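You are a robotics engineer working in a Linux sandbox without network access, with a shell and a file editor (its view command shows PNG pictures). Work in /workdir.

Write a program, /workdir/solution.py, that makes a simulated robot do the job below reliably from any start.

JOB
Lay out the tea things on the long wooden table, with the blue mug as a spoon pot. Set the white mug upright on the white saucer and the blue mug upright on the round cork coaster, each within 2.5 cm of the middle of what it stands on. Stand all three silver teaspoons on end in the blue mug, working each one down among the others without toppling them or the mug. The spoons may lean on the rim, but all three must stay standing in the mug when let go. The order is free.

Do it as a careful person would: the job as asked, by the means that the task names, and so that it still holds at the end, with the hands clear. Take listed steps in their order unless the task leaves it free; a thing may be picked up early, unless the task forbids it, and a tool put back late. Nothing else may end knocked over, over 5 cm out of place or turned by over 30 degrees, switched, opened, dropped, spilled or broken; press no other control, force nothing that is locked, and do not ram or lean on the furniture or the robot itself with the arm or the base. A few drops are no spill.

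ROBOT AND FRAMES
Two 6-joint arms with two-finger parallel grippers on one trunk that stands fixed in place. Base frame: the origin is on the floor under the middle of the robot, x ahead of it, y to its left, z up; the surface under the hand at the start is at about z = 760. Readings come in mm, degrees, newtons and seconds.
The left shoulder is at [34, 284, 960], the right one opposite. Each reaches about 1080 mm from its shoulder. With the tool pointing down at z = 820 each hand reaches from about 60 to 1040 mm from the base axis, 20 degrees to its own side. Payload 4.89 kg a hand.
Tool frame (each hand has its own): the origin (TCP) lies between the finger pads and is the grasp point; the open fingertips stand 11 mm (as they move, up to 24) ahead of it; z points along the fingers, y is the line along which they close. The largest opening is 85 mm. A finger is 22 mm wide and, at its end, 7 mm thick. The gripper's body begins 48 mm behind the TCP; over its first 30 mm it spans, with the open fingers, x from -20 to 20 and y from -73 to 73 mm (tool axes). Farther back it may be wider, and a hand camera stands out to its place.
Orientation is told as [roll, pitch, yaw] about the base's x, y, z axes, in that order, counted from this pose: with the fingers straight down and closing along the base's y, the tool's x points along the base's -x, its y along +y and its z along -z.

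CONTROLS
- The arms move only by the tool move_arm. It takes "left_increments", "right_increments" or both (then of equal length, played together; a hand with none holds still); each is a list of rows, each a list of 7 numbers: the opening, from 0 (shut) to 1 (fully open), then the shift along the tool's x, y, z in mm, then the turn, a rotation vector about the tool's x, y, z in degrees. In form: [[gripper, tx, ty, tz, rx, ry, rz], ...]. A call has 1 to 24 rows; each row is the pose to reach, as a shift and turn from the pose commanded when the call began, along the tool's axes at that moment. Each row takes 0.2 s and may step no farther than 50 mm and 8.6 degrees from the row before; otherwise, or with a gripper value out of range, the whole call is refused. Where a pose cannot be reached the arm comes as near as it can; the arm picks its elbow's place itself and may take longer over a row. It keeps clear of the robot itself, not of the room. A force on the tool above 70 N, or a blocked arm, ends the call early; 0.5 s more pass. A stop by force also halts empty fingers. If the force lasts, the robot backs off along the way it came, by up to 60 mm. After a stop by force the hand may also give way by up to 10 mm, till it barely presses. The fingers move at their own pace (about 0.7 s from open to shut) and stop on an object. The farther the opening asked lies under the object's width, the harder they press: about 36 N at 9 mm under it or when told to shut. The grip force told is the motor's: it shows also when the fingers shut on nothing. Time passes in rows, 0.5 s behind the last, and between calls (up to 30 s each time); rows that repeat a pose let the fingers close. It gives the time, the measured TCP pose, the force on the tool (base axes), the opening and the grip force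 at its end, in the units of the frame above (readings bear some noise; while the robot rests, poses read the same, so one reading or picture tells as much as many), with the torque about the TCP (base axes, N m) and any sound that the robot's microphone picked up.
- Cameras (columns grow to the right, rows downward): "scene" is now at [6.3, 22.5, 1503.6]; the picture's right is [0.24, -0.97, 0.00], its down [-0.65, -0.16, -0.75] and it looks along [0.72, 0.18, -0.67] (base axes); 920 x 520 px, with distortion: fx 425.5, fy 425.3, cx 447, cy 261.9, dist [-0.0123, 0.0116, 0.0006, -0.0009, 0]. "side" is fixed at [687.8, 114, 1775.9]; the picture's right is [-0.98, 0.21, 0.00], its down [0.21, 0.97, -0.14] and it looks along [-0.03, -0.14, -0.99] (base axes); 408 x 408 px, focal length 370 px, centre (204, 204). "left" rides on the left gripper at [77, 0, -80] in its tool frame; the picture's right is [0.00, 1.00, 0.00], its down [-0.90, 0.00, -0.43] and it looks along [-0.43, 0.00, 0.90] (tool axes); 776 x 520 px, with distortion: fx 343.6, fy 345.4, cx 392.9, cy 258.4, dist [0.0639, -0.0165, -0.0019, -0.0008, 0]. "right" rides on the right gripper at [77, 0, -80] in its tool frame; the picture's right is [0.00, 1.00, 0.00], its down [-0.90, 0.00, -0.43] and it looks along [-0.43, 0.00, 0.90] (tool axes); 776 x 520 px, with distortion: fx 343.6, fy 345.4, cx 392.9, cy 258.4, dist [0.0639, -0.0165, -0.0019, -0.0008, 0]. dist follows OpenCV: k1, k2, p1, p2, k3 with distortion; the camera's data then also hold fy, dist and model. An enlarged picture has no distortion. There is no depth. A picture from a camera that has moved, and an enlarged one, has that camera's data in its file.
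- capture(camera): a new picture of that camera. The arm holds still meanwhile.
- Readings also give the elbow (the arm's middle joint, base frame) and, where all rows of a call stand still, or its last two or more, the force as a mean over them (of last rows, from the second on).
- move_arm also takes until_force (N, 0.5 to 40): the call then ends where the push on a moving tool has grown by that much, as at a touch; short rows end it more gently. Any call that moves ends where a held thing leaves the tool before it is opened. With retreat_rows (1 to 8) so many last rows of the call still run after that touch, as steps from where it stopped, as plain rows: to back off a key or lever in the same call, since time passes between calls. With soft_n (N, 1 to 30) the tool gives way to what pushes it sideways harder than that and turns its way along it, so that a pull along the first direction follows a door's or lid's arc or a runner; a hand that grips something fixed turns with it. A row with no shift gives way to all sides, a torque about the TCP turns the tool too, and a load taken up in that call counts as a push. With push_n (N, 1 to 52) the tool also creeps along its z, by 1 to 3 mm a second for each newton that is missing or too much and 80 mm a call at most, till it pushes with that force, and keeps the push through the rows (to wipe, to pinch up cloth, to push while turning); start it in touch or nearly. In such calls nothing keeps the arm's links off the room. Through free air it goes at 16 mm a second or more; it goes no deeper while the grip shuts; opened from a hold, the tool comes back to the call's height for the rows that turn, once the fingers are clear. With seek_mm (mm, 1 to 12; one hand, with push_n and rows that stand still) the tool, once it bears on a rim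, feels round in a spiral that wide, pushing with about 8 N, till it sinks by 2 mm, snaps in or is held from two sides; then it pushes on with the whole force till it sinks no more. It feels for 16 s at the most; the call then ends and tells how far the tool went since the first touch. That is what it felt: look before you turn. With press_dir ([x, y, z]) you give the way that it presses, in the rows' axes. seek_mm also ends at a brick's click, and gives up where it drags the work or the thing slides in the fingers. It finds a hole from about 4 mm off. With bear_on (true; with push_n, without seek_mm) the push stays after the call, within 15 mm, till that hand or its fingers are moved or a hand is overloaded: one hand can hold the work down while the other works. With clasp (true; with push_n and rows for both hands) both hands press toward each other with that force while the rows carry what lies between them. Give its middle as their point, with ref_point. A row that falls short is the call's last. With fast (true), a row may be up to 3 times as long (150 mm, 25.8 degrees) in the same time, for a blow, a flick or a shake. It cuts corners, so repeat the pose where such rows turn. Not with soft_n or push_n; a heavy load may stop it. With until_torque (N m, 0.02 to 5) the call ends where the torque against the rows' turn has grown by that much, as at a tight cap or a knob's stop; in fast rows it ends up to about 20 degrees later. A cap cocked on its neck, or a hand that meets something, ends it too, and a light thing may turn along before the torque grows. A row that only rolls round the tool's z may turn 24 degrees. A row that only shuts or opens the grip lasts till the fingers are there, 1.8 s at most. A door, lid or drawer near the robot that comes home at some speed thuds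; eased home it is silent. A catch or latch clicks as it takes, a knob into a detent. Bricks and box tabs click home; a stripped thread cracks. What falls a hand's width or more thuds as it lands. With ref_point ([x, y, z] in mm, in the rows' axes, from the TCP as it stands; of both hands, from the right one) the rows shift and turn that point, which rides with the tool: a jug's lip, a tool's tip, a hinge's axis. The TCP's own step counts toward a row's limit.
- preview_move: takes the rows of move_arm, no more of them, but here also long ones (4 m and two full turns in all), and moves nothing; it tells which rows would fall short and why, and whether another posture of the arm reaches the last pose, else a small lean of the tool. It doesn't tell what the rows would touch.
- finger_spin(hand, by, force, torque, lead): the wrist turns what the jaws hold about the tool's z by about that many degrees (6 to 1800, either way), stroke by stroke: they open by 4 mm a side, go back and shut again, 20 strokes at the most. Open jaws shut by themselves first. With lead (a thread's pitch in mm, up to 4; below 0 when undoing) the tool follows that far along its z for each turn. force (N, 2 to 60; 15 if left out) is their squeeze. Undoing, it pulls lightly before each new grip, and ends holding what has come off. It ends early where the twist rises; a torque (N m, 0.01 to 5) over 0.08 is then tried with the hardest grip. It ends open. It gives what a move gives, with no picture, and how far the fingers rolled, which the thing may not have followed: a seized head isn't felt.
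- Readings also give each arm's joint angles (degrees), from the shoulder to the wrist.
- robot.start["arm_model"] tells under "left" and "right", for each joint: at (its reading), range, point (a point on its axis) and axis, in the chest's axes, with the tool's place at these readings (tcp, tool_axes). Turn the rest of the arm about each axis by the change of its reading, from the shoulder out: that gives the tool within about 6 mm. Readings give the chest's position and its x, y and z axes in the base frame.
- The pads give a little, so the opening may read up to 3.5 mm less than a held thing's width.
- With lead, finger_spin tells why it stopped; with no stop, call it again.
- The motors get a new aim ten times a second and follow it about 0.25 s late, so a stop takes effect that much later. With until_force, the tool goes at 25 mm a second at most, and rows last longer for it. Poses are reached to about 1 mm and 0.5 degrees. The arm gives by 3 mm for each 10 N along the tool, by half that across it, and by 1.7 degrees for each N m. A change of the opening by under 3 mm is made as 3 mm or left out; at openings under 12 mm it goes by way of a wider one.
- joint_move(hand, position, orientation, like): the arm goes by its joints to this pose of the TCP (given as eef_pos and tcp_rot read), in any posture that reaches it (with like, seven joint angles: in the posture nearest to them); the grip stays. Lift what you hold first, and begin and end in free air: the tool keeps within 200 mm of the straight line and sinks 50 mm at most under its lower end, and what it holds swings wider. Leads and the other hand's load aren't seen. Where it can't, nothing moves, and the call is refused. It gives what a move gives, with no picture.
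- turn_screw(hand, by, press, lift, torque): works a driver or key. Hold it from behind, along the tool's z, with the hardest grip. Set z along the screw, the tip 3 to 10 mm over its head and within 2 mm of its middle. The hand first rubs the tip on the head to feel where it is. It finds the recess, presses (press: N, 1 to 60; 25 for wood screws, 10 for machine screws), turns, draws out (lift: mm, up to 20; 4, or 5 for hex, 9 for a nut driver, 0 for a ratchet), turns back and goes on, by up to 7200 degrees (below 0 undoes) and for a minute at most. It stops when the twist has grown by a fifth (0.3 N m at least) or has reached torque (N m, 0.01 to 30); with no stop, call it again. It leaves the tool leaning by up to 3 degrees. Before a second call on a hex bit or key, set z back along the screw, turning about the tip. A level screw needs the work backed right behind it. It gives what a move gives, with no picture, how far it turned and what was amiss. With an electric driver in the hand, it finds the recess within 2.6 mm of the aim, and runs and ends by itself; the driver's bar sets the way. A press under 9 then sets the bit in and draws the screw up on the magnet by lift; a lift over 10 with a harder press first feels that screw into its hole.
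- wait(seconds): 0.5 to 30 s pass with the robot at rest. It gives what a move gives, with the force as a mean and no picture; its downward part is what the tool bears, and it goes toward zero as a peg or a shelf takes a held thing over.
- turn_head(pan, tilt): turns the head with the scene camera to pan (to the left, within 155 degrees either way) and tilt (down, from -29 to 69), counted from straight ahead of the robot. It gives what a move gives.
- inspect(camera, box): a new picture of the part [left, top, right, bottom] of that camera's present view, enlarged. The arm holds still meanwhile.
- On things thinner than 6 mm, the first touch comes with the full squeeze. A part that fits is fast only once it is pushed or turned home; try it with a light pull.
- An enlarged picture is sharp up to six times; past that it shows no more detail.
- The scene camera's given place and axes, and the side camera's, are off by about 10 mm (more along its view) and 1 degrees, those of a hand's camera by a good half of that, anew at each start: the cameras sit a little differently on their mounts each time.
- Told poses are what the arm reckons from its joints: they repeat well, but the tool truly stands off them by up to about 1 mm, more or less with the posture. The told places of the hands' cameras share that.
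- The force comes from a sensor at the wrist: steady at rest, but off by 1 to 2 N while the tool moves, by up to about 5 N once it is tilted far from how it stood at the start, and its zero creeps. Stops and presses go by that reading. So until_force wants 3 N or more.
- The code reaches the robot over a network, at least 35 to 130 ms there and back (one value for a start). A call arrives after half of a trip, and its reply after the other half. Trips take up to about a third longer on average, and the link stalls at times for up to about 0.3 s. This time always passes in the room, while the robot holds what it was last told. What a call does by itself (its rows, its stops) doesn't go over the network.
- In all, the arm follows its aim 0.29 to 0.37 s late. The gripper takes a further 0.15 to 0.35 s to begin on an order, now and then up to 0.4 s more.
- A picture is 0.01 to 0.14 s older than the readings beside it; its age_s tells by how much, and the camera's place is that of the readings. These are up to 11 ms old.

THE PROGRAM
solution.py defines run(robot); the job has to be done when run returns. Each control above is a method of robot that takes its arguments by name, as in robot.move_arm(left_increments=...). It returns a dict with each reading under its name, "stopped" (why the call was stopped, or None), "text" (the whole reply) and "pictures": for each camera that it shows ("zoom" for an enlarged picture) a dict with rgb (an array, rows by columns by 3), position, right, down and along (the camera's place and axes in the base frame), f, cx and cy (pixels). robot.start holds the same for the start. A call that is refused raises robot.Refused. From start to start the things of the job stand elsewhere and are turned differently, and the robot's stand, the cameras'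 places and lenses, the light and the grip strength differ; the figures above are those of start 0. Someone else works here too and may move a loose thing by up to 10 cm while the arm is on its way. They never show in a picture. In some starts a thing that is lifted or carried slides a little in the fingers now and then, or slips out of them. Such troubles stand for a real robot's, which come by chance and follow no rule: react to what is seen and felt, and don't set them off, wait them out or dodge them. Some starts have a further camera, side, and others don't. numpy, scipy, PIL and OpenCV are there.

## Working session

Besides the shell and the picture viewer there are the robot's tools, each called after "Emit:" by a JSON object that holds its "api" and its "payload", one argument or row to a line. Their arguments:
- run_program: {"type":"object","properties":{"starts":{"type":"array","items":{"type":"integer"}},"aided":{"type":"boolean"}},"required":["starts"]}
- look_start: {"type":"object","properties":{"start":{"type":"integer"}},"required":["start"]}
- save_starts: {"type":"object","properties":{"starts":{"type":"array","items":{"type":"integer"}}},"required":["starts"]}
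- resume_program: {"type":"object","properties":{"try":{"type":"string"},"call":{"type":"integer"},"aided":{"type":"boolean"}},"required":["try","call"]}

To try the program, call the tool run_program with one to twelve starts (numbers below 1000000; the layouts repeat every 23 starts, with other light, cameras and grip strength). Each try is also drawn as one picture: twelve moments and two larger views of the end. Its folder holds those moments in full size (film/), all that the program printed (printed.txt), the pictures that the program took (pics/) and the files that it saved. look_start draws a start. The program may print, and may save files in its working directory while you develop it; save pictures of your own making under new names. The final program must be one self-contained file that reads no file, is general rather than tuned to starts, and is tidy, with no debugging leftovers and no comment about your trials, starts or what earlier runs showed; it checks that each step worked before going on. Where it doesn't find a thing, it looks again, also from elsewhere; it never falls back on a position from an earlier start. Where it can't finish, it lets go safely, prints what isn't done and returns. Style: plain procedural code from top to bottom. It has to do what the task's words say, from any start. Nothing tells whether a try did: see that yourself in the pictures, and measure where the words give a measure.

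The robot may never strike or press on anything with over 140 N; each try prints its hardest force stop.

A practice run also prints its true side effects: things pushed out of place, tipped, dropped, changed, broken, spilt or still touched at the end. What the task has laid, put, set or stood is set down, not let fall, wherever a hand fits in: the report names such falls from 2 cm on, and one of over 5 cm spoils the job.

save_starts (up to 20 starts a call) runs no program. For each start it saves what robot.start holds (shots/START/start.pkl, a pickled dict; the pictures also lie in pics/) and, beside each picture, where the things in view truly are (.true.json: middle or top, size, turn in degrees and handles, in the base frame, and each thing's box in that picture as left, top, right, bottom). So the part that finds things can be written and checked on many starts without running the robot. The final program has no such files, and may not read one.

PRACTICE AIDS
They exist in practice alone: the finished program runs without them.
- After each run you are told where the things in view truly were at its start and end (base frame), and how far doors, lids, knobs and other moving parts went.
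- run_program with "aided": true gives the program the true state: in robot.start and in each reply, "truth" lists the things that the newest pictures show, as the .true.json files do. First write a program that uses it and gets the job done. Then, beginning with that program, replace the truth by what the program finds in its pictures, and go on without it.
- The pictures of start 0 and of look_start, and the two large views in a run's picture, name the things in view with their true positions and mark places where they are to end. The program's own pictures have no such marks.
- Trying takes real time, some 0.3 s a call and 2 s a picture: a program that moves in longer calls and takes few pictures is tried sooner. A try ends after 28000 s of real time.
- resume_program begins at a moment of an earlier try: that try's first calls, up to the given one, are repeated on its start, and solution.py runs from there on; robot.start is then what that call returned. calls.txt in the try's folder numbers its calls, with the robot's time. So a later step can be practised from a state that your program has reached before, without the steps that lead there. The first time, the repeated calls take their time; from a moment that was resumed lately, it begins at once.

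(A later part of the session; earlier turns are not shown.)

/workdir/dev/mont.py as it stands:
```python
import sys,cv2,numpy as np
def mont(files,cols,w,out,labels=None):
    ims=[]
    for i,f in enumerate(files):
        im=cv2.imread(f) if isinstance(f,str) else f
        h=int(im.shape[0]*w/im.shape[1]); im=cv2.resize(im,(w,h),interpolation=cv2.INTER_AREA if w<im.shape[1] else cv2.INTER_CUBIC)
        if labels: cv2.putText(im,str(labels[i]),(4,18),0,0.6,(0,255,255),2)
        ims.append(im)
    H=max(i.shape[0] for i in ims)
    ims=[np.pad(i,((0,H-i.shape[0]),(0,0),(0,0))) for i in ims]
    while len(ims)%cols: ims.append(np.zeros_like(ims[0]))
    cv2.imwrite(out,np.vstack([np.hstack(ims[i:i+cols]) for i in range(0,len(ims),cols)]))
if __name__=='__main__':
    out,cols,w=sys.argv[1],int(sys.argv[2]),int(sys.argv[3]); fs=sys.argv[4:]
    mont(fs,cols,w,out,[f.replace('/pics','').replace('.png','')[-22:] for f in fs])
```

```bash
cd /workdir && ls . src dev runs && wc -l src/*.py && cat dev/hook.py dev/build.sh dev/lg.py
```

```text
.:
__pycache__
dev
pics
runs
shots
solution.py
src
start0

dev:
base.py
build.sh
cal.pkl
e1.py
e2.py
e3.py
e4.py
e5.py
e6.py
hook.py
lg.py
m1.png
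m2.png
mont.py
o1.txt
o2.txt
off.py
pm.py
rooms.pkl
src_v1
summ.py
t1.py
t10.py
t11.py
t12.py
t13.py
t14.py
t2.py
t3.py
t4.py
t5.py
t6.py
t7.py
t8.py
t9.py
vis.py

runs:
003_start0
004_start0
005_start0
006_start1
006_start14
006_start18
006_start2
006_start26
006_start34
006_start5
006_start8
007_start0
008_start1
008_start2
008_start3
008_start4
008_start5
008_start6
008_start7
008_start8
009_start3
009_start4
010_start2
011_start14
011_start3
011_start4

src:
a_kin.py
b_vis.py
c_plan.py
d_move.py
e_job.py
  181 src/a_kin.py
  396 src/b_vis.py
  336 src/c_plan.py
  231 src/d_move.py
  223 src/e_job.py
 1367 total


import pickle, traceback, time
np.set_printoptions(precision=1, suppress=True, linewidth=200)
LOG = []; CALLS = [0]; LAST = {}
def fmt(a):
    if isinstance(a, float): return f"{a:.2f}"
    if isinstance(a, (tuple, list)): return "(" + " ".join(fmt(x) for x in a) + ")"
    if isinstance(a, dict): return " ".join(f"{k}:{fmt(v)}" for k, v in a.items())
    return str(a)
def debug(*a):
    with open("debug.txt", "a") as out: print(f"[{CALLS[0]} {state.get('clock')} p{len(LOG)}]", *[fmt(x) for x in a], file=out)
class Spy:
    def __init__(s, r): s.r = r; s.start = r.start; s.Refused = r.Refused
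    def __getattr__(s, n):
        def f(**k):
            r = getattr(s.r, n)(**k); CALLS[0] += 1
            if n == "move_arm":
                h = "left" if "left_increments" in k else "right"
                with open("moves.txt", "a") as out: print(CALLS[0], r["clock"], h, len(k[h + "_increments"]), r[h + "_eef_pos"], r[h + "_tcp_rot"], "F", r[h + "_force"], "w", r[h + "_gripper_width"], r[h + "_grip_force"], (r["stopped"] or "")[:75], r.get("sound", ""), file=out)
                LAST["keys"] = list(r)
            if r.get("stopped") and "as much as was asked" not in r["stopped"]: debug("STOP", r["stopped"][:150])
            if n in ("capture", "inspect"):
                LOG.append(dict(call=CALLS[0], truth=r.get("truth"), state={a: b for a, b in state.items() if a not in ("pictures", "text", "truth", "arm_model")},
                                mount=dict(mount_error), things=dict(things), handles=dict(handles), lying=list(lying), standing=list(standing), opening=dict(opening)))
            return r
        return f
plain_snap = snap
def snap(robot, camera, box=None):
    p = plain_snap(robot, camera, box)
    LOG[-1]["picture"] = dict(p, rgb=cv2.imencode(".jpg", p["rgb"], [cv2.IMWRITE_JPEG_QUALITY, 98, cv2.IMWRITE_JPEG_SAMPLING_FACTOR, cv2.IMWRITE_JPEG_SAMPLING_FACTOR_444])[1])
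    return p
plain_run = run
def run(robot):
    t = time.time()
    try: plain_run(Spy(robot))
    except Exception: traceback.print_exc(file=__import__("sys").stdout)
    pickle.dump(dict(log=LOG, colours=colour_reference, room={k: v for k, v in room.items() if k != "distance"}), open("log.pkl", "wb"))
    debug("end", time.time() - t)
#!/bin/sh
cd /workdir; cat src/*.py dev/hook.py "$@" > solution.py; python -m py_compile solution.py && python -m pyflakes solution.py 2>/dev/null | head; true
import sys,pickle,glob,time,json
sys.path.insert(0,'dev')
from mont import mont
for f in sorted(glob.glob('src/*.py')): exec(compile(open(f).read(),f,'exec'))
np.set_printoptions(precision=1,suppress=True,linewidth=170)
def debug(*a): pass
def getlog(run):
    D=pickle.load(open(glob.glob(f'runs/{run}*')[-1]+'/log.pkl' if '_' not in run else f'runs/{run}/log.pkl','rb'))
    colour_reference.update(D['colours']); room.update(D['room']); mount_error.update(D['log'][-1]['mount'])
    for e in D['log']: e['picture']['rgb']=cv2.imdecode(e['picture']['rgb'],1)
    return D['log']
def at(e):
    state.update(e['state']); things.clear(); things.update(e['things']); handles.update(e['handles']); lying[:]=e['lying']; standing[:]=e['standing']; opening.update(e['opening'])
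def bgr(e): return e['picture']['rgb'][...,::-1].copy()
if __name__=='__main__':
    L=getlog(sys.argv[1]); ks=[int(k) for k in sys.argv[4:]]
    mont([bgr(L[k]) for k in ks],int(sys.argv[2]),int(sys.argv[3]),'dev/m1.png',[f"{k} {L[k]['picture']['camera']}" for k in ks])
```

```bash
cd /workdir && cat src/a_kin.py src/b_vis.py
```

```text
"""Lay out the tea things: each mug on its stand, three teaspoons on end in the blue mug.

Lengths are in mm and angles in degrees, in the robot's base frame.
"""
import cv2
import numpy as np
from scipy import ndimage
from scipy.optimize import least_squares
from scipy.spatial.distance import cdist
from scipy.spatial.transform import Rotation, Slerp

TABLE = 760.0
UP = np.array([0.0, 0.0, 1.0])
TOOL_DOWN = np.diag([-1.0, 1.0, -1.0])
HANDS = ("left", "right")
OTHER = {"left": "right", "right": "left"}
MIRROR = {"left": np.array([1.0, -1.0, 1.0]), "right": np.ones(3)}

# The right arm; the left one is its mirror image.
ARM_BASE = np.array([60.0, -420.0, 960.0])
UPPER_ARM, FOREARM, WRIST_SIDE, WRIST_LINK, TOOL_LENGTH = 425.0, 392.0, 134.0, 100.0, 242.0
JOINT_LOW = np.array([-75.0, -60.0, 14.0, -55.0, 25.0, -171.0])
JOINT_HIGH = np.array([100.0, 105.0, 156.0, 255.0, 155.0, 171.0])
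FULL_OPEN = 85.0
CAMERA_PLACE = np.array([77.0, 0.0, -80.0])

MUG_RADIUS, MUG_HEIGHT, MUG_FLOOR, MUG_WALL = 39.0, 95.0, 7.0, 3.5
STAND_TOP = TABLE + 6.0
STAND_OF = {"blue mug": "coaster", "white mug": "saucer"}
SPOON_HALF = 70.0

state = {}                                  # the robot's newest readings
opening = {hand: FULL_OPEN for hand in HANDS}
mount_error = {camera: np.zeros(6) for camera in ("scene",) + HANDS}
room = {}                                   # maps of the table and of the clutter on it
things = {}                                 # the middle of the foot of each mug and stand
handles = {}                                # the bearing of each mug's handle
lying, standing = [], []                    # origin and axes of the spoons on the table and in the mug
random = np.random.default_rng(0)


# ---------------------------------------------------------------- geometry

def turn(axis, degrees):
    """Rotation matrices about a base axis, for one angle or an array of them."""
    degrees = np.asarray(degrees, float)
    vectors = degrees.reshape(-1, 1) * np.eye(3)["xyz".index(axis)]
    return Rotation.from_rotvec(vectors, degrees=True).as_matrix().reshape(degrees.shape + (3, 3))


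def tool_axes(yaw, tilt=0.0, roll=0.0):
    """Fingers down, leaning by tilt toward the heading yaw; the camera is on the side behind."""
    return turn("z", yaw) @ turn("y", np.negative(tilt)) @ turn("x", roll) @ TOOL_DOWN


def heading(degrees):
    a = np.radians(degrees)
    return np.stack([np.cos(a), np.sin(a), np.zeros_like(a)], -1)


def bearing(vector):
    return np.degrees(np.arctan2(vector[..., 1], vector[..., 0]))


def wrap(degrees):
    return (np.asarray(degrees) + 180.0) % 360.0 - 180.0


def flat_distance(a, b):
    return np.linalg.norm((np.asarray(a) - b)[..., :2], axis=-1)


def unit(vectors):
    return vectors / np.linalg.norm(vectors, axis=-1, keepdims=True)


def at_height(point, z):
    return np.array([point[0], point[1], z], float)


def apply(matrices, vectors):
    return (matrices @ np.asarray(vectors, float)[..., None])[..., 0]


def inverse_kinematics(hand, p, axes):
    """Elbow-up joint angles for tool poses. Out of reach, the elbow angle is zero."""
    m = MIRROR[hand]
    tx, tz = axes[..., 0] * m, axes[..., 2] * m
    wrist = p * m - TOOL_LENGTH * tz - ARM_BASE
    radius = np.hypot(wrist[..., 0], wrist[..., 1])
    pan = np.arctan2(wrist[..., 1], wrist[..., 0]) - np.arcsin(np.minimum(WRIST_SIDE / radius, 1))
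    u = heading(np.degrees(pan))
    swivel = np.arccos(np.clip((tz * np.cross(UP, u)).sum(-1), -1, 1))
    pitch = np.arctan2(-(tz * u).sum(-1), -tz[..., 2])
    w = np.cos(pitch)[..., None] * u - np.sin(pitch)[..., None] * UP
    end = wrist - WRIST_LINK * w
    out, high = (end * u).sum(-1), end[..., 2]
    cosine = (out ** 2 + high ** 2 - UPPER_ARM ** 2 - FOREARM ** 2) / (2 * UPPER_ARM * FOREARM)
    elbow = np.arccos(np.clip(cosine, -1, 1))
    lift = np.arctan2(out, high) - np.arctan2(FOREARM * np.sin(elbow), UPPER_ARM + FOREARM * np.cos(elbow))
    roll = np.arctan2(-(tx * np.cross(tz, w)).sum(-1), -(tx * w).sum(-1))
    return np.degrees(np.stack([pan, lift, elbow, lift + elbow - pitch, swivel, roll], -1))


def forward_kinematics(hand, q):
    """Tool position, tool axes and the middles of the spheres that cover the arm's links."""
    pan, lift, elbow, bend, swivel, roll = np.moveaxis(np.radians(q)[..., None], -2, 0)
    u = heading(np.degrees(pan[..., 0]))
    v = np.cross(UP, u)
    pitch = lift + elbow - bend
    w = np.cos(pitch) * u - np.sin(pitch) * UP
    tz = np.cos(swivel) * v - np.sin(swivel) * (np.cos(pitch) * UP + np.sin(pitch) * u)
    tx = -np.cos(roll) * w - np.sin(roll) * np.cross(tz, w)
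    upper = UPPER_ARM * (np.sin(lift) * u + np.cos(lift) * UP)
    fore = FOREARM * (np.sin(lift + elbow) * u + np.cos(lift + elbow) * UP)
    end = ARM_BASE + upper + fore
    wrist = end + WRIST_SIDE * v + WRIST_LINK * w
    links = [ARM_BASE + t * upper + 138 * v for t in np.linspace(0, 1, 8)]
    links += [ARM_BASE + upper + side * v for side in (-5, 70, 155)]
    links += [end - t * fore + 7 * v for t in np.linspace(0.12, 0.88, 7)]
    links += [end + side * v for side in (-10, 35, 85, WRIST_SIDE)]
    links += [wrist - back * w for back in (125, 50)] + [wrist + ahead * tz for ahead in (-25, 20, 60)]
    m = MIRROR[hand]
    tx, tz = tx * m, tz * m
    axes = np.stack([tx, np.cross(tz, tx), tz], -1)
    return wrist * m + TOOL_LENGTH * tz, axes, np.stack(links, -2) * m


LINK_RADII = np.array([62.0] * 8 + [68.0] * 3 + [50.0] * 7 + [48.0] * 9)
PAD_SPHERES, FINGER_SPHERES = 16, 41


def gripper_spheres(width):
    """Rows of x, y, z and radius in the tool frame: pads, fingers, body, then the camera."""
    y = width / 2
    reach = np.sqrt(57.2 ** 2 - (y - 5.5) ** 2) - 43.7
    pad = [(x, y + 3.5, z + reach, 5) for x in (-7, 7) for z in (7, 0, -7, -14)]
    link = [(x, y + 4 + t * (9 - y), (1 - t) * (reach - 31) - 76 * t, 7.5) for x in (-13, 13) for t in (0, 0.17, 0.34)]
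    finger = [(0, y + 10, reach - 21, 16), (0, y + 17, reach - 33, 17), (0, y / 2 + 36, reach / 2 - 47, 17),
              (0, 50 + y / 6, -62, 18), (0, y / 2 + 14, -48, 21), (0, 22, -75, 26)]
    both = [(x, side * y, z, r) for part in (pad, link, finger) for x, y, z, r in part for side in (-1, 1)]
    body = [(0, 0, -72, 30), (0, 0, -108, 41), (0, 0, -145, 42), (-48, 0, -83, 23), (-48, 0, -105, 23),
            (55, 0, -105, 15), (83, 0, -91, 24)]
    return np.array(both + body, float)


def placed(spheres, origin, axes):
    """Spheres given in a thing's own frame, in the base frame; origin and axes may be arrays of poses."""
    middles = origin[..., None, :] + spheres[:, :3] @ np.swapaxes(axes, -1, -2)
    return np.concatenate([middles, np.broadcast_to(spheres[:, 3:], middles.shape[:-1] + (1,))], -1)


def arm_spheres(hand, q, width):
    """The spheres of the gripper, followed by those of the arm's links."""
    p, axes, links = forward_kinematics(hand, q)
    links = np.concatenate([links, np.broadcast_to(LINK_RADII[:, None], links.shape[:-1] + (1,))], -1)
    return np.concatenate([placed(gripper_spheres(width), p, axes), links], -2)


def within_limits(q):
    return ((q > JOINT_LOW) & (q < JOINT_HIGH)).all(-1)


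def tool_pose(hand):
    axes = Rotation.from_euler("xyz", state[hand + "_tcp_rot"], degrees=True).as_matrix() @ TOOL_DOWN
    return np.array(state[hand + "_eef_pos"], float), axes


def joints(hand):
    return np.delete(np.array(state[hand + "_joint angles"], float), 2)


def grip_width(hand):
    return state[hand + "_gripper_width"]


def note(reply):
    state.update(reply)
    return reply


# ---------------------------------------------------------------- pictures

def camera_frame(view, error=None):
    """Position and axes (right, down, along) of a view's camera, corrected for its mount."""
    error = mount_error[view["camera"]] if error is None else error
    told = np.column_stack([view["right"], view["down"], view["along"]])
    return view["position"] + told @ error[:3], told @ Rotation.from_rotvec(error[3:], degrees=True).as_matrix()


def project(view, points):
    """Pixel columns and rows of points; those behind or far beside the camera fall outside."""
    eye, axes = camera_frame(view)
    local = (np.asarray(points, float) - eye) @ axes
    depth = np.maximum(local[..., 2], 1.0)
    x, y = local[..., 0] / depth, local[..., 1] / depth
    k1, k2, p1, p2, k3 = view.get("dist", np.zeros(5))
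    r2 = np.minimum(x * x + y * y, 2.2)
    gain = 1 + r2 * (k1 + r2 * (k2 + r2 * k3)) + np.clip(2 * p1 * y + 2 * p2 * x, -0.05, 0.05)
    column = view["f"] * (x * gain + p2 * r2)
    row = view.get("fy", view["f"]) * (y * gain + p1 * r2)
    ahead = local[..., 2] > 1
    return (np.where(ahead, np.clip(column + view["cx"], -4e3, 4e3), -4e3).astype(np.float32),
            np.where(ahead, np.clip(row + view["cy"], -4e3, 4e3), -4e3).astype(np.float32))


def sample(view, points, *layers):
    """The named layers of a view at the places where the points show."""
    columns, rows = project(view, points)
    shape = columns.shape
    grid = columns.reshape(-1, shape[-1]), rows.reshape(-1, shape[-1])
    return [cv2.remap(view[layer], *grid, cv2.INTER_LINEAR).reshape(shape) for layer in layers]


def blank_out(view, points):
    """Mark the outline of these points as telling nothing about what lies behind."""
    outline = np.column_stack(project(view, points))
    outline = outline[outline[:, 0] > -4e3]
    if len(outline) > 2:
        cv2.fillConvexPoly(view["seen"], cv2.convexHull(outline.round().astype(np.int32)), 0.0)


def ramp(values, zero, one):
    return np.clip((values - zero) / (one - zero), 0, 1).astype(np.float32)


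def plane_grid(centre, half, step, z):
    """Points of a level rectangle, indexed by x and then y."""
    x, y = (c + step * np.arange(-(h // step), h // step + 1) for c, h in zip(centre[:2], np.broadcast_to(half, 2)))
    return np.stack(np.broadcast_arrays(x[:, None], y[None, :], float(z)), -1)


BALL = np.array([(x, y, z) for x in (-1, 0, 1) for y in (-1, 0, 1) for z in (-1, 0, 1) if (x, y, z) != (0, 0, 0)], float)
BALL /= np.linalg.norm(BALL, axis=1, keepdims=True)
AREA_MIDDLE, AREA_HALF = np.array([660.0, 0.0, TABLE]), np.array([480.0, 720.0])
WOOD_TINT = np.array([0.48, 0.35])          # log(red / green), log(green / blue), counted from grey
colour_reference = {}


def log_chroma(rgb):
    level = np.log(rgb.astype(np.float32) + 6)
    return np.stack([level[..., 0] - level[..., 1], level[..., 1] - level[..., 2]], -1)


def learn_colours(camera, pictures):
    """How the table's wood and grey things look to this camera."""
    on_table, anywhere = [], []
    for picture in pictures:
        rgb = cv2.blur(picture["rgb"], (3, 3))
        columns, rows = project(picture, plane_grid(AREA_MIDDLE, (220, 350), 8, TABLE))
        inside = (columns > 0) & (columns < rgb.shape[1]) & (rows > 0) & (rows < 0.63 * rgb.shape[0])
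        on_table.append(rgb[rows[inside].astype(int), columns[inside].astype(int)])
        anywhere.append(rgb[::4, ::4].reshape(-1, 3))
    on_table, anywhere = log_chroma(np.concatenate(on_table)), np.concatenate(anywhere)
    anywhere = log_chroma(anywhere[(anywhere.max(1) > 70) & (anywhere.max(1) < 245)])
    wood = np.median(on_table[on_table.sum(1) > np.percentile(on_table.sum(1), 25)], 0)
    grey = wood - WOOD_TINT
    for radius in (0.3, 0.2, 0.15):
        near = anywhere[np.linalg.norm(anywhere - grey, axis=1) < radius]
        grey = np.median(near, 0) if len(near) > 50 else grey
    colour_reference[camera] = grey, wood - grey


def make_view(picture):
    """A picture with its colour layers and a mask of what the robot itself doesn't hide."""
    view = dict(picture)
    grey, wood = colour_reference[view["camera"]]
    rgb = cv2.GaussianBlur(picture["rgb"].astype(np.float32), (0, 0), 0.6)
    chroma = log_chroma(rgb) - grey
    brown = (chroma @ wood / (wood @ wood)).astype(np.float32)
    yellow = (chroma @ np.array([-wood[1], wood[0]]) / (wood @ wood)).astype(np.float32)
    view["light"] = np.sqrt(rgb[..., 1] * 255)
    view["brown"] = brown
    view["wood"] = ramp(brown, 0.45, 0.65) * ramp(np.abs(yellow), 0.3, 0.2)
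    view["cork"] = ramp(brown, 0.25, 0.4) * ramp(yellow, 0.08, 0.2)
    view["blue"] = ramp(brown, -0.25, -0.5)
    view["white"] = ramp(np.hypot(brown, yellow), 0.5, 0.3) * ramp(rgb[..., 1], 20, 45)
    view["metal"] = ramp(brown, 0.9, 0.15)
    view["yellow"] = ramp(yellow, 0.6, 1.0) * ramp(brown, 0.4, 0.7)
    strongest = rgb.max(-1)
    view["dark"] = ramp(strongest / np.percentile(strongest[view["wood"] >= view["wood"].max()], 60), 0.55, 0.4)
    mask_robot(view)
    return view


def mask_robot(view):
    view["seen"] = np.ones(view["rgb"].shape[:2], np.float32)
    for sphere in view["robot"]:
        blank_out(view, sphere[:3] + (1.08 * sphere[3] + 3.5) * BALL)


def sharpness(view, points):
    """Pixels per square mm of table at these points."""
    eye = camera_frame(view)[0]
    distance = np.linalg.norm(points - eye, axis=-1)
    return view["f"] ** 2 * max(eye[2] - TABLE, 1) / distance ** 3


# ---------------------------------------------------------------- round things

# Height of the outline over the foot, its edges (radius, brighter outward or inward), colour inside.
ROUND = {"mug": (MUG_HEIGHT, ((39.5, -1), (35.5, 0.6)), "white"),
         "glass": (92.0, ((40.5, 0.7), (37.0, -0.7)), "seen"),
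         "saucer": (19.0, ((75.0, -1),), "white"),
         "coaster": (5.0, ((49.8, -1),), "cork")}


def correlate(image, kernel):
    return cv2.filter2D(image, -1, kernel.astype(np.float32), borderType=cv2.BORDER_CONSTANT)


def outline_match(view, kind, centre, half, step, foot):
    """For each place of a grid, how well the round thing's outline fits, and how much of it shows."""
    height, edges, colour = ROUND[kind]
    outer = edges[0][0]
    margin = int(outer / step) + 4
    grid = plane_grid(centre, np.add(half, margin * step), step, foot + height)
    light, seen, inside = sample(view, grid, "light", "seen", colour)
    light = cv2.GaussianBlur(light, (0, 0), max(0.6, 0.8 / step))
    seen = cv2.erode(seen, np.ones((5, 5)))
    gx, gy = np.gradient(light, step)
    norm = seen / np.sqrt(gx ** 2 + gy ** 2 + 16)
    offsets = plane_grid((0, 0), margin * step, step, 0)
    r = np.maximum(np.linalg.norm(offsets, axis=-1), 1e-6)
    rings = [np.exp(-0.5 * ((r - radius) / (0.6 * step + 0.4)) ** 2) for radius, _ in edges]
    kernel = sum(weight * ring / ring.sum() for ring, (_, weight) in zip(rings, edges))
    fit = correlate(gx * norm, kernel * offsets[..., 0] / r) + correlate(gy * norm, kernel * offsets[..., 1] / r)
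    shown = correlate(seen, rings[0] / rings[0].sum())
    disc = (r < outer - 3) / (r < outer - 3).sum()
    filled = correlate(inside * seen, disc) / np.maximum(correlate(seen, disc), 0.02)
    core = (slice(margin, -margin),) * 2
    return grid[core], (fit * ramp(filled, 0.3, 0.75))[core], shown[core]


def round_candidates(views, kind, centre, half, foot=TABLE, slack=3.0, count=1):
    """The best places for a round thing with their scores; the views may disagree by slack."""
    total, weight = 0.0, 0.0
    window = np.ones((2 * int(slack / 2) + 1,) * 2)
    for view in views:
        grid, fit, shown = outline_match(view, kind, centre, half, 2.0, foot)
        total, weight = total + cv2.dilate(fit, window), weight + shown
    score = cv2.GaussianBlur(total / np.maximum(weight, max(0.3, 0.25 * len(views))), (0, 0), max(0.5, slack / 4))
    found = []
    for _ in range(count):
        best = np.unravel_index(score.argmax(), score.shape)
        found.append((at_height(grid[best], foot), float(score[best])))
        score[flat_distance(grid, grid[best]) < 60] = -1
    return found


def fit_round(views, kind, guess, half):
    """The exact place near a guess, the score, and how many whole outlines it rests on."""
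    total, weight = 0.0, 0.0
    for view in views:
        grid, fit, shown = outline_match(view, kind, guess, half, 0.5, guess[2])
        total, weight = total + fit, weight + shown
    best = np.unravel_index(total.argmax(), total.shape)
    share = np.maximum(total - 0.85 * total[best], 0) * (flat_distance(grid, grid[best]) < 4) + 1e-12
    place = (grid * share[..., None]).sum((0, 1)) / share.sum()
    return at_height(place, guess[2]), float(total[best] / max(weight[best], 0.2)), float(weight[best])


def calibrate(views, landmarks, rough):
    """Find how each camera sits on its mount, so that all views agree on the round things."""
    cameras = list(mount_error)
    rays = []
    for index, (kind, guess) in enumerate(landmarks):
        for view in views:
            start = guess
            if rough:
                start = round_candidates([view], kind, guess, 90 if view["camera"] == "scene" else 30, slack=0)[0][0]
            place, score, shown = fit_round([view], kind, start, 6)
            if score > 0.5 and shown > 0.8:
                eye, axes = camera_frame(view)
                rays.append((index, view, (place + ROUND[kind][0] * UP - eye) @ axes))
    spread = np.concatenate([[7, 7, 10, 1, 1, 1]] + [[4, 4, 6, 0.4, 0.4, 0.4]] * 2)
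    first = np.concatenate([mount_error[camera] for camera in cameras] + [guess[:2] for _, guess in landmarks])

    def misfit(x):
        errors, places = x[:18].reshape(3, 6), x[18:].reshape(-1, 2)
        misses = []
        for index, view, ray in rays:
            eye, axes = camera_frame(view, errors[cameras.index(view["camera"])])
            ray = axes @ ray
            hit = eye + ray * (TABLE + ROUND[landmarks[index][0]][0] - eye[2]) / ray[2]
            misses += list((hit[:2] - places[index]) * 900 / np.linalg.norm(ray))
        return np.concatenate([misses, x[:18] / spread, (x[18:] - first[18:]) / 50])

    x = least_squares(misfit, first, loss="soft_l1").x
    x = least_squares(misfit, x, loss="cauchy", f_scale=2.0).x
    mount_error.update(zip(cameras, x[:18].reshape(3, 6)))
    for view in views:
        mask_robot(view)
    return [(kind, at_height(place, TABLE)) for (kind, _), place in zip(landmarks, x[18:].reshape(-1, 2))]


def colour_share(views, points, colour):
    """How much of the points (along their last axis) shows in that colour, over all views."""
    total, weight = 0.0, 0.0
    for view in views:
        value, seen = sample(view, points, colour, "seen")
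        total, weight = total + (value * seen).sum(-1), weight + seen.sum(-1)
    return total / np.maximum(weight, 1.0)


def blueness(views, foot):
    """How blue a mug's outer wall is, on the sides that face the cameras."""
    shares = []
    for view in views:
        eye = camera_frame(view)[0]
        if flat_distance(eye, foot) > MUG_RADIUS + 0.15 * (eye[2] - foot[2]):
            wall = MUG_RADIUS * heading(bearing(eye - foot) + np.linspace(-35, 35, 8))
            points = (foot + wall + np.arange(25, 75, 10)[:, None, None] * UP).reshape(1, -1, 3)
            blue, seen = sample(view, points, "blue", "seen")
            if seen.mean() > 0.3:
                shares.append((blue * seen).sum() / seen.sum())
    return float(np.mean(shares)) if shares else 0.5


HANDLE_LOOP = np.array([(56, 79), (64, 77), (70, 69), (72, 59), (70, 48), (65, 38), (57, 29)], float)


def handle_bearing(views, name, foot):
    angles = np.arange(-180.0, 180.0, 3.0)
    points = foot + heading(angles)[:, None] * HANDLE_LOOP[:, :1] + HANDLE_LOOP[:, 1:] * UP
    share = colour_share(views, points, name.split()[0])
    return float(angles[ndimage.gaussian_filter1d(share, 1.5, mode="wrap").argmax()])


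# ---------------------------------------------------------------- spoons

def resting(place, yaw, face_down):
    """Origin and axes of a spoon on the table. Its x points to the bowl, its z out of the bowl's hollow."""
    if face_down:
        return at_height(place, TABLE + 15.1), turn("z", yaw) @ turn("y", 4.2) @ turn("x", 180)
    return at_height(place, TABLE), turn("z", yaw)


def spoon_shape(grow):
    """A spoon's outline in its own frame, widened by grow."""
    along = np.arange(-64.0, 18.0, 4.0)
    width = np.interp(along, [-45, 15], [4.2, 1.9]) + grow
    height = np.interp(along, [-45, 15], [2.0, 13.0])
    handle = [np.column_stack([along, side * np.maximum(width, 0), height]) for side in (-1, 1)]
    end = heading(np.linspace(120, 240, 7)) * (4.2 + grow) + [-65.8, 0, 2]
    bowl = heading(np.linspace(-150, 150, 30)) * [22.5 + grow, 14 + grow, 0] + [47.5, 0, 10.5]
    return np.concatenate(handle + [end, end, bowl])


def metal_map(views, centre, half):
    """The views blended on the table's plane: where it isn't wood, and where any view reaches."""
    grid = plane_grid(centre, half, 1.5, TABLE + 7)
    total, weight = 0.0, 0.0
    for view in views:
        metal, seen = sample(view, grid, "metal", "seen")
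        seen = seen * np.minimum(sharpness(view, grid), 0.6)
        total, weight = total + metal * seen, weight + seen
    return grid, np.where(weight > 0.01, total / np.maximum(weight, 0.01), 0.3).astype(np.float32)


def spoon_candidates(views, centre, half, count):
    """The best places and headings for a lying spoon, with their scores."""
    grid, metal = metal_map(views, centre, np.add(half, 90))
    offsets = plane_grid((0, 0), 84, 1.5, 0)
    best, best_yaw = np.full(metal.shape, -1.0), np.zeros(metal.shape)
    for yaw in np.arange(-180.0, 180.0, 4.0):
        x, y = offsets @ heading(yaw), offsets @ heading(yaw + 90)
        oval = np.hypot((x - 47.5) / 22.5, y / 14)
        shaft = (x > -66) & (x < 15)
        parts = (shaft & (np.abs(y) < 2.2), shaft & (np.abs(y - 10) < 2.5), shaft & (np.abs(y + 10) < 2.5),
                 oval < 0.85, (oval > 1.25) & (oval < 1.55) & (x > 25), np.hypot(x + 78, y) < 4)
        handle, one_side, other_side, bowl, around, behind = (correlate(metal, part / part.sum()) for part in parts)
        slim, full = handle - np.maximum(one_side, other_side), bowl - around
        score = 0.5 * np.minimum(slim, full) + 0.2 * (slim + full) + 0.1 * (handle - behind)
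        best_yaw[score > best] = yaw
        best = np.maximum(best, score)
    best[(np.abs(grid[..., :2] - centre[:2]) > half).any(-1)] = -1
    found = []
    for _ in range(count):
        peak = np.unravel_index(best.argmax(), best.shape)
        place, yaw = at_height(grid[peak], TABLE), best_yaw[peak]
        found.append((place, yaw, float(best[peak])))
        x, y = (grid - place) @ heading(yaw), (grid - place) @ heading(yaw + 90)
        best[(np.abs(x) < 80) & (np.abs(y) < 14) | (np.hypot(x, y) < 25)] = -1
        same_bowl = flat_distance(grid + 47.5 * heading(best_yaw), place + 47.5 * heading(yaw)) < 20
        best[same_bowl] = -1
    return found


def fit_spoon(views, place, yaw, face_down):
    """The exact pose of a lying spoon near a guess, and the contrast along its outline."""
    origin, frame = resting(np.zeros(3), 0, face_down)
    inner, outer = (origin - TABLE * UP + spoon_shape(grow) @ frame.T for grow in (-1.8, 2.2))
    steps = np.array([(a, b, c) for a in range(-3, 4) for b in range(-3, 4) for c in range(-3, 4)], float)
    place = at_height(place, TABLE)
    for size in (2.0, 0.8, 0.3):
        places = place + size * (steps[:, :1] * heading(yaw) + steps[:, 1:2] * heading(yaw + 90))
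        yaws = yaw + size * steps[:, 2]
        back = np.swapaxes(turn("z", yaws), 1, 2)
        total, weight = 0.0, 0.0
        for view in views:
            metal_in, seen_in = sample(view, places[:, None] + inner @ back, "metal", "seen")
            metal_out, seen_out = sample(view, places[:, None] + outer @ back, "metal", "seen")
            seen = seen_in * seen_out * min(sharpness(view, place), 2.0)
            total, weight = total + ((metal_in - metal_out) * seen).sum(1), weight + seen.sum(1)
        contrast = total / max(weight.max(), 1.0)
        place, yaw = places[contrast.argmax()], yaws[contrast.argmax()]
    return resting(place, yaw, face_down), float(contrast.max())


# ---------------------------------------------------------------- what stands in the way

CELL = 8.0
CELLS = plane_grid(AREA_MIDDLE, AREA_HALF, CELL, TABLE)


def carve_heights(views):
    """The table's outline and an upper bound on the height of what stands on it.

    A point in the air is free once bare wood has been seen through it.
    """
    for view in views:
        view["bare"] = cv2.erode(view["wood"] * (1 - view["dark"]), np.ones((2, 2))) * view["seen"]
    votes = sum(sample(view, CELLS, "bare")[0] > 0.6 for view in views)
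    parts, _ = ndimage.label(ndimage.binary_opening(votes >= 2, iterations=2))
    largest = parts == np.bincount(parts[parts > 0]).argmax()
    corners = cv2.boxPoints(cv2.minAreaRect(np.argwhere(largest)[:, ::-1].astype(np.float32)))
    table = cv2.fillConvexPoly(np.zeros(votes.shape, np.uint8), corners.round().astype(np.int32), 1) > 0
    heights, rising = np.zeros(votes.shape), ndimage.binary_erosion(table, iterations=2)
    for height in np.arange(CELL, 248, CELL):
        rising &= sum(sample(view, CELLS + height * UP, "bare")[0] > 0.6 for view in views) == 0
        heights[rising] = height
    return table, heights


def find_upright(views, colour, height, radius):
    """The best place for a thing whose section at that height is a disc of one colour, and its score."""
    grid = plane_grid(AREA_MIDDLE, AREA_HALF, 4.0, TABLE + height)
    layers = [sample(view, grid, colour, "seen") for view in views]
    share = sum(value * seen for value, seen in layers) / np.maximum(sum(seen for _, seen in layers), 2.0)
    r = np.linalg.norm(plane_grid((0, 0), radius + 16, 4.0, 0), axis=-1)
    disc, ring = r <= radius, (r > radius + 2) & (r <= radius + 16)
    score = correlate(share, disc / disc.sum() - 0.5 * ring / ring.sum())
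    best = np.unravel_index(score.argmax(), score.shape)
    return at_height(grid[best], TABLE), float(score[best])


def map_room(views):
    """Map the table and the clutter on it: everything but the things of the job."""
    table, heights = carve_heights(views)
    for name, foot in things.items():
        heights[flat_distance(CELLS, foot) < (62 if name != "saucer" else 84)] = 0
        if name in handles:
            heights[flat_distance(CELLS, foot + 60 * heading(handles[name])) < 28] = 0
    for spheres in (placed(SPOON_SPHERES, *spoon) for spoon in lying):
        heights[(cdist(CELLS.reshape(-1, 3)[:, :2], spheres[:, :2]).min(1) < 16).reshape(heights.shape)] = 0
    heights = ndimage.grey_opening(heights, size=(2, 2))
    # Shiny and clear things let the wood show, so they are put in by their known shapes.
    kettle, bottle = find_upright(views, "dark", 5, 93), find_upright(views, "yellow", 210, 14)
    glass = round_candidates(views, "glass", AREA_MIDDLE, AREA_HALF)[0]
    for (foot, score), outline in ((kettle, ((94, 20), (82, 216), (35, 240))), (bottle, ((36, 165), (20, 218))),
                                   (glass, ((43, 94),))):
        for radius, height in outline if score > 0.27 else ():
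            heights = np.maximum(heights, height * (flat_distance(CELLS, foot) <= radius))
    solid = heights[..., None] >= np.maximum(CELL * np.arange(46), 1)
    room["distance"] = ndimage.distance_transform_edt(~solid) * CELL - CELL / 2
    room["bare"] = ndimage.distance_transform_edt(heights == 0) * CELL
    room["inside"] = ndimage.distance_transform_edt(table) * CELL
    room["ends"] = CELLS[table][:, 1].min() + 20, CELLS[table][:, 1].max() - 20
    room["heights"] = heights


def map_value(cells, points):
    index = np.rint((points[..., :2] - CELLS[0, 0, :2]) / CELL).astype(int)
    return cells[np.clip(index[..., 0], 0, cells.shape[0] - 1), np.clip(index[..., 1], 0, cells.shape[1] - 1)]
```

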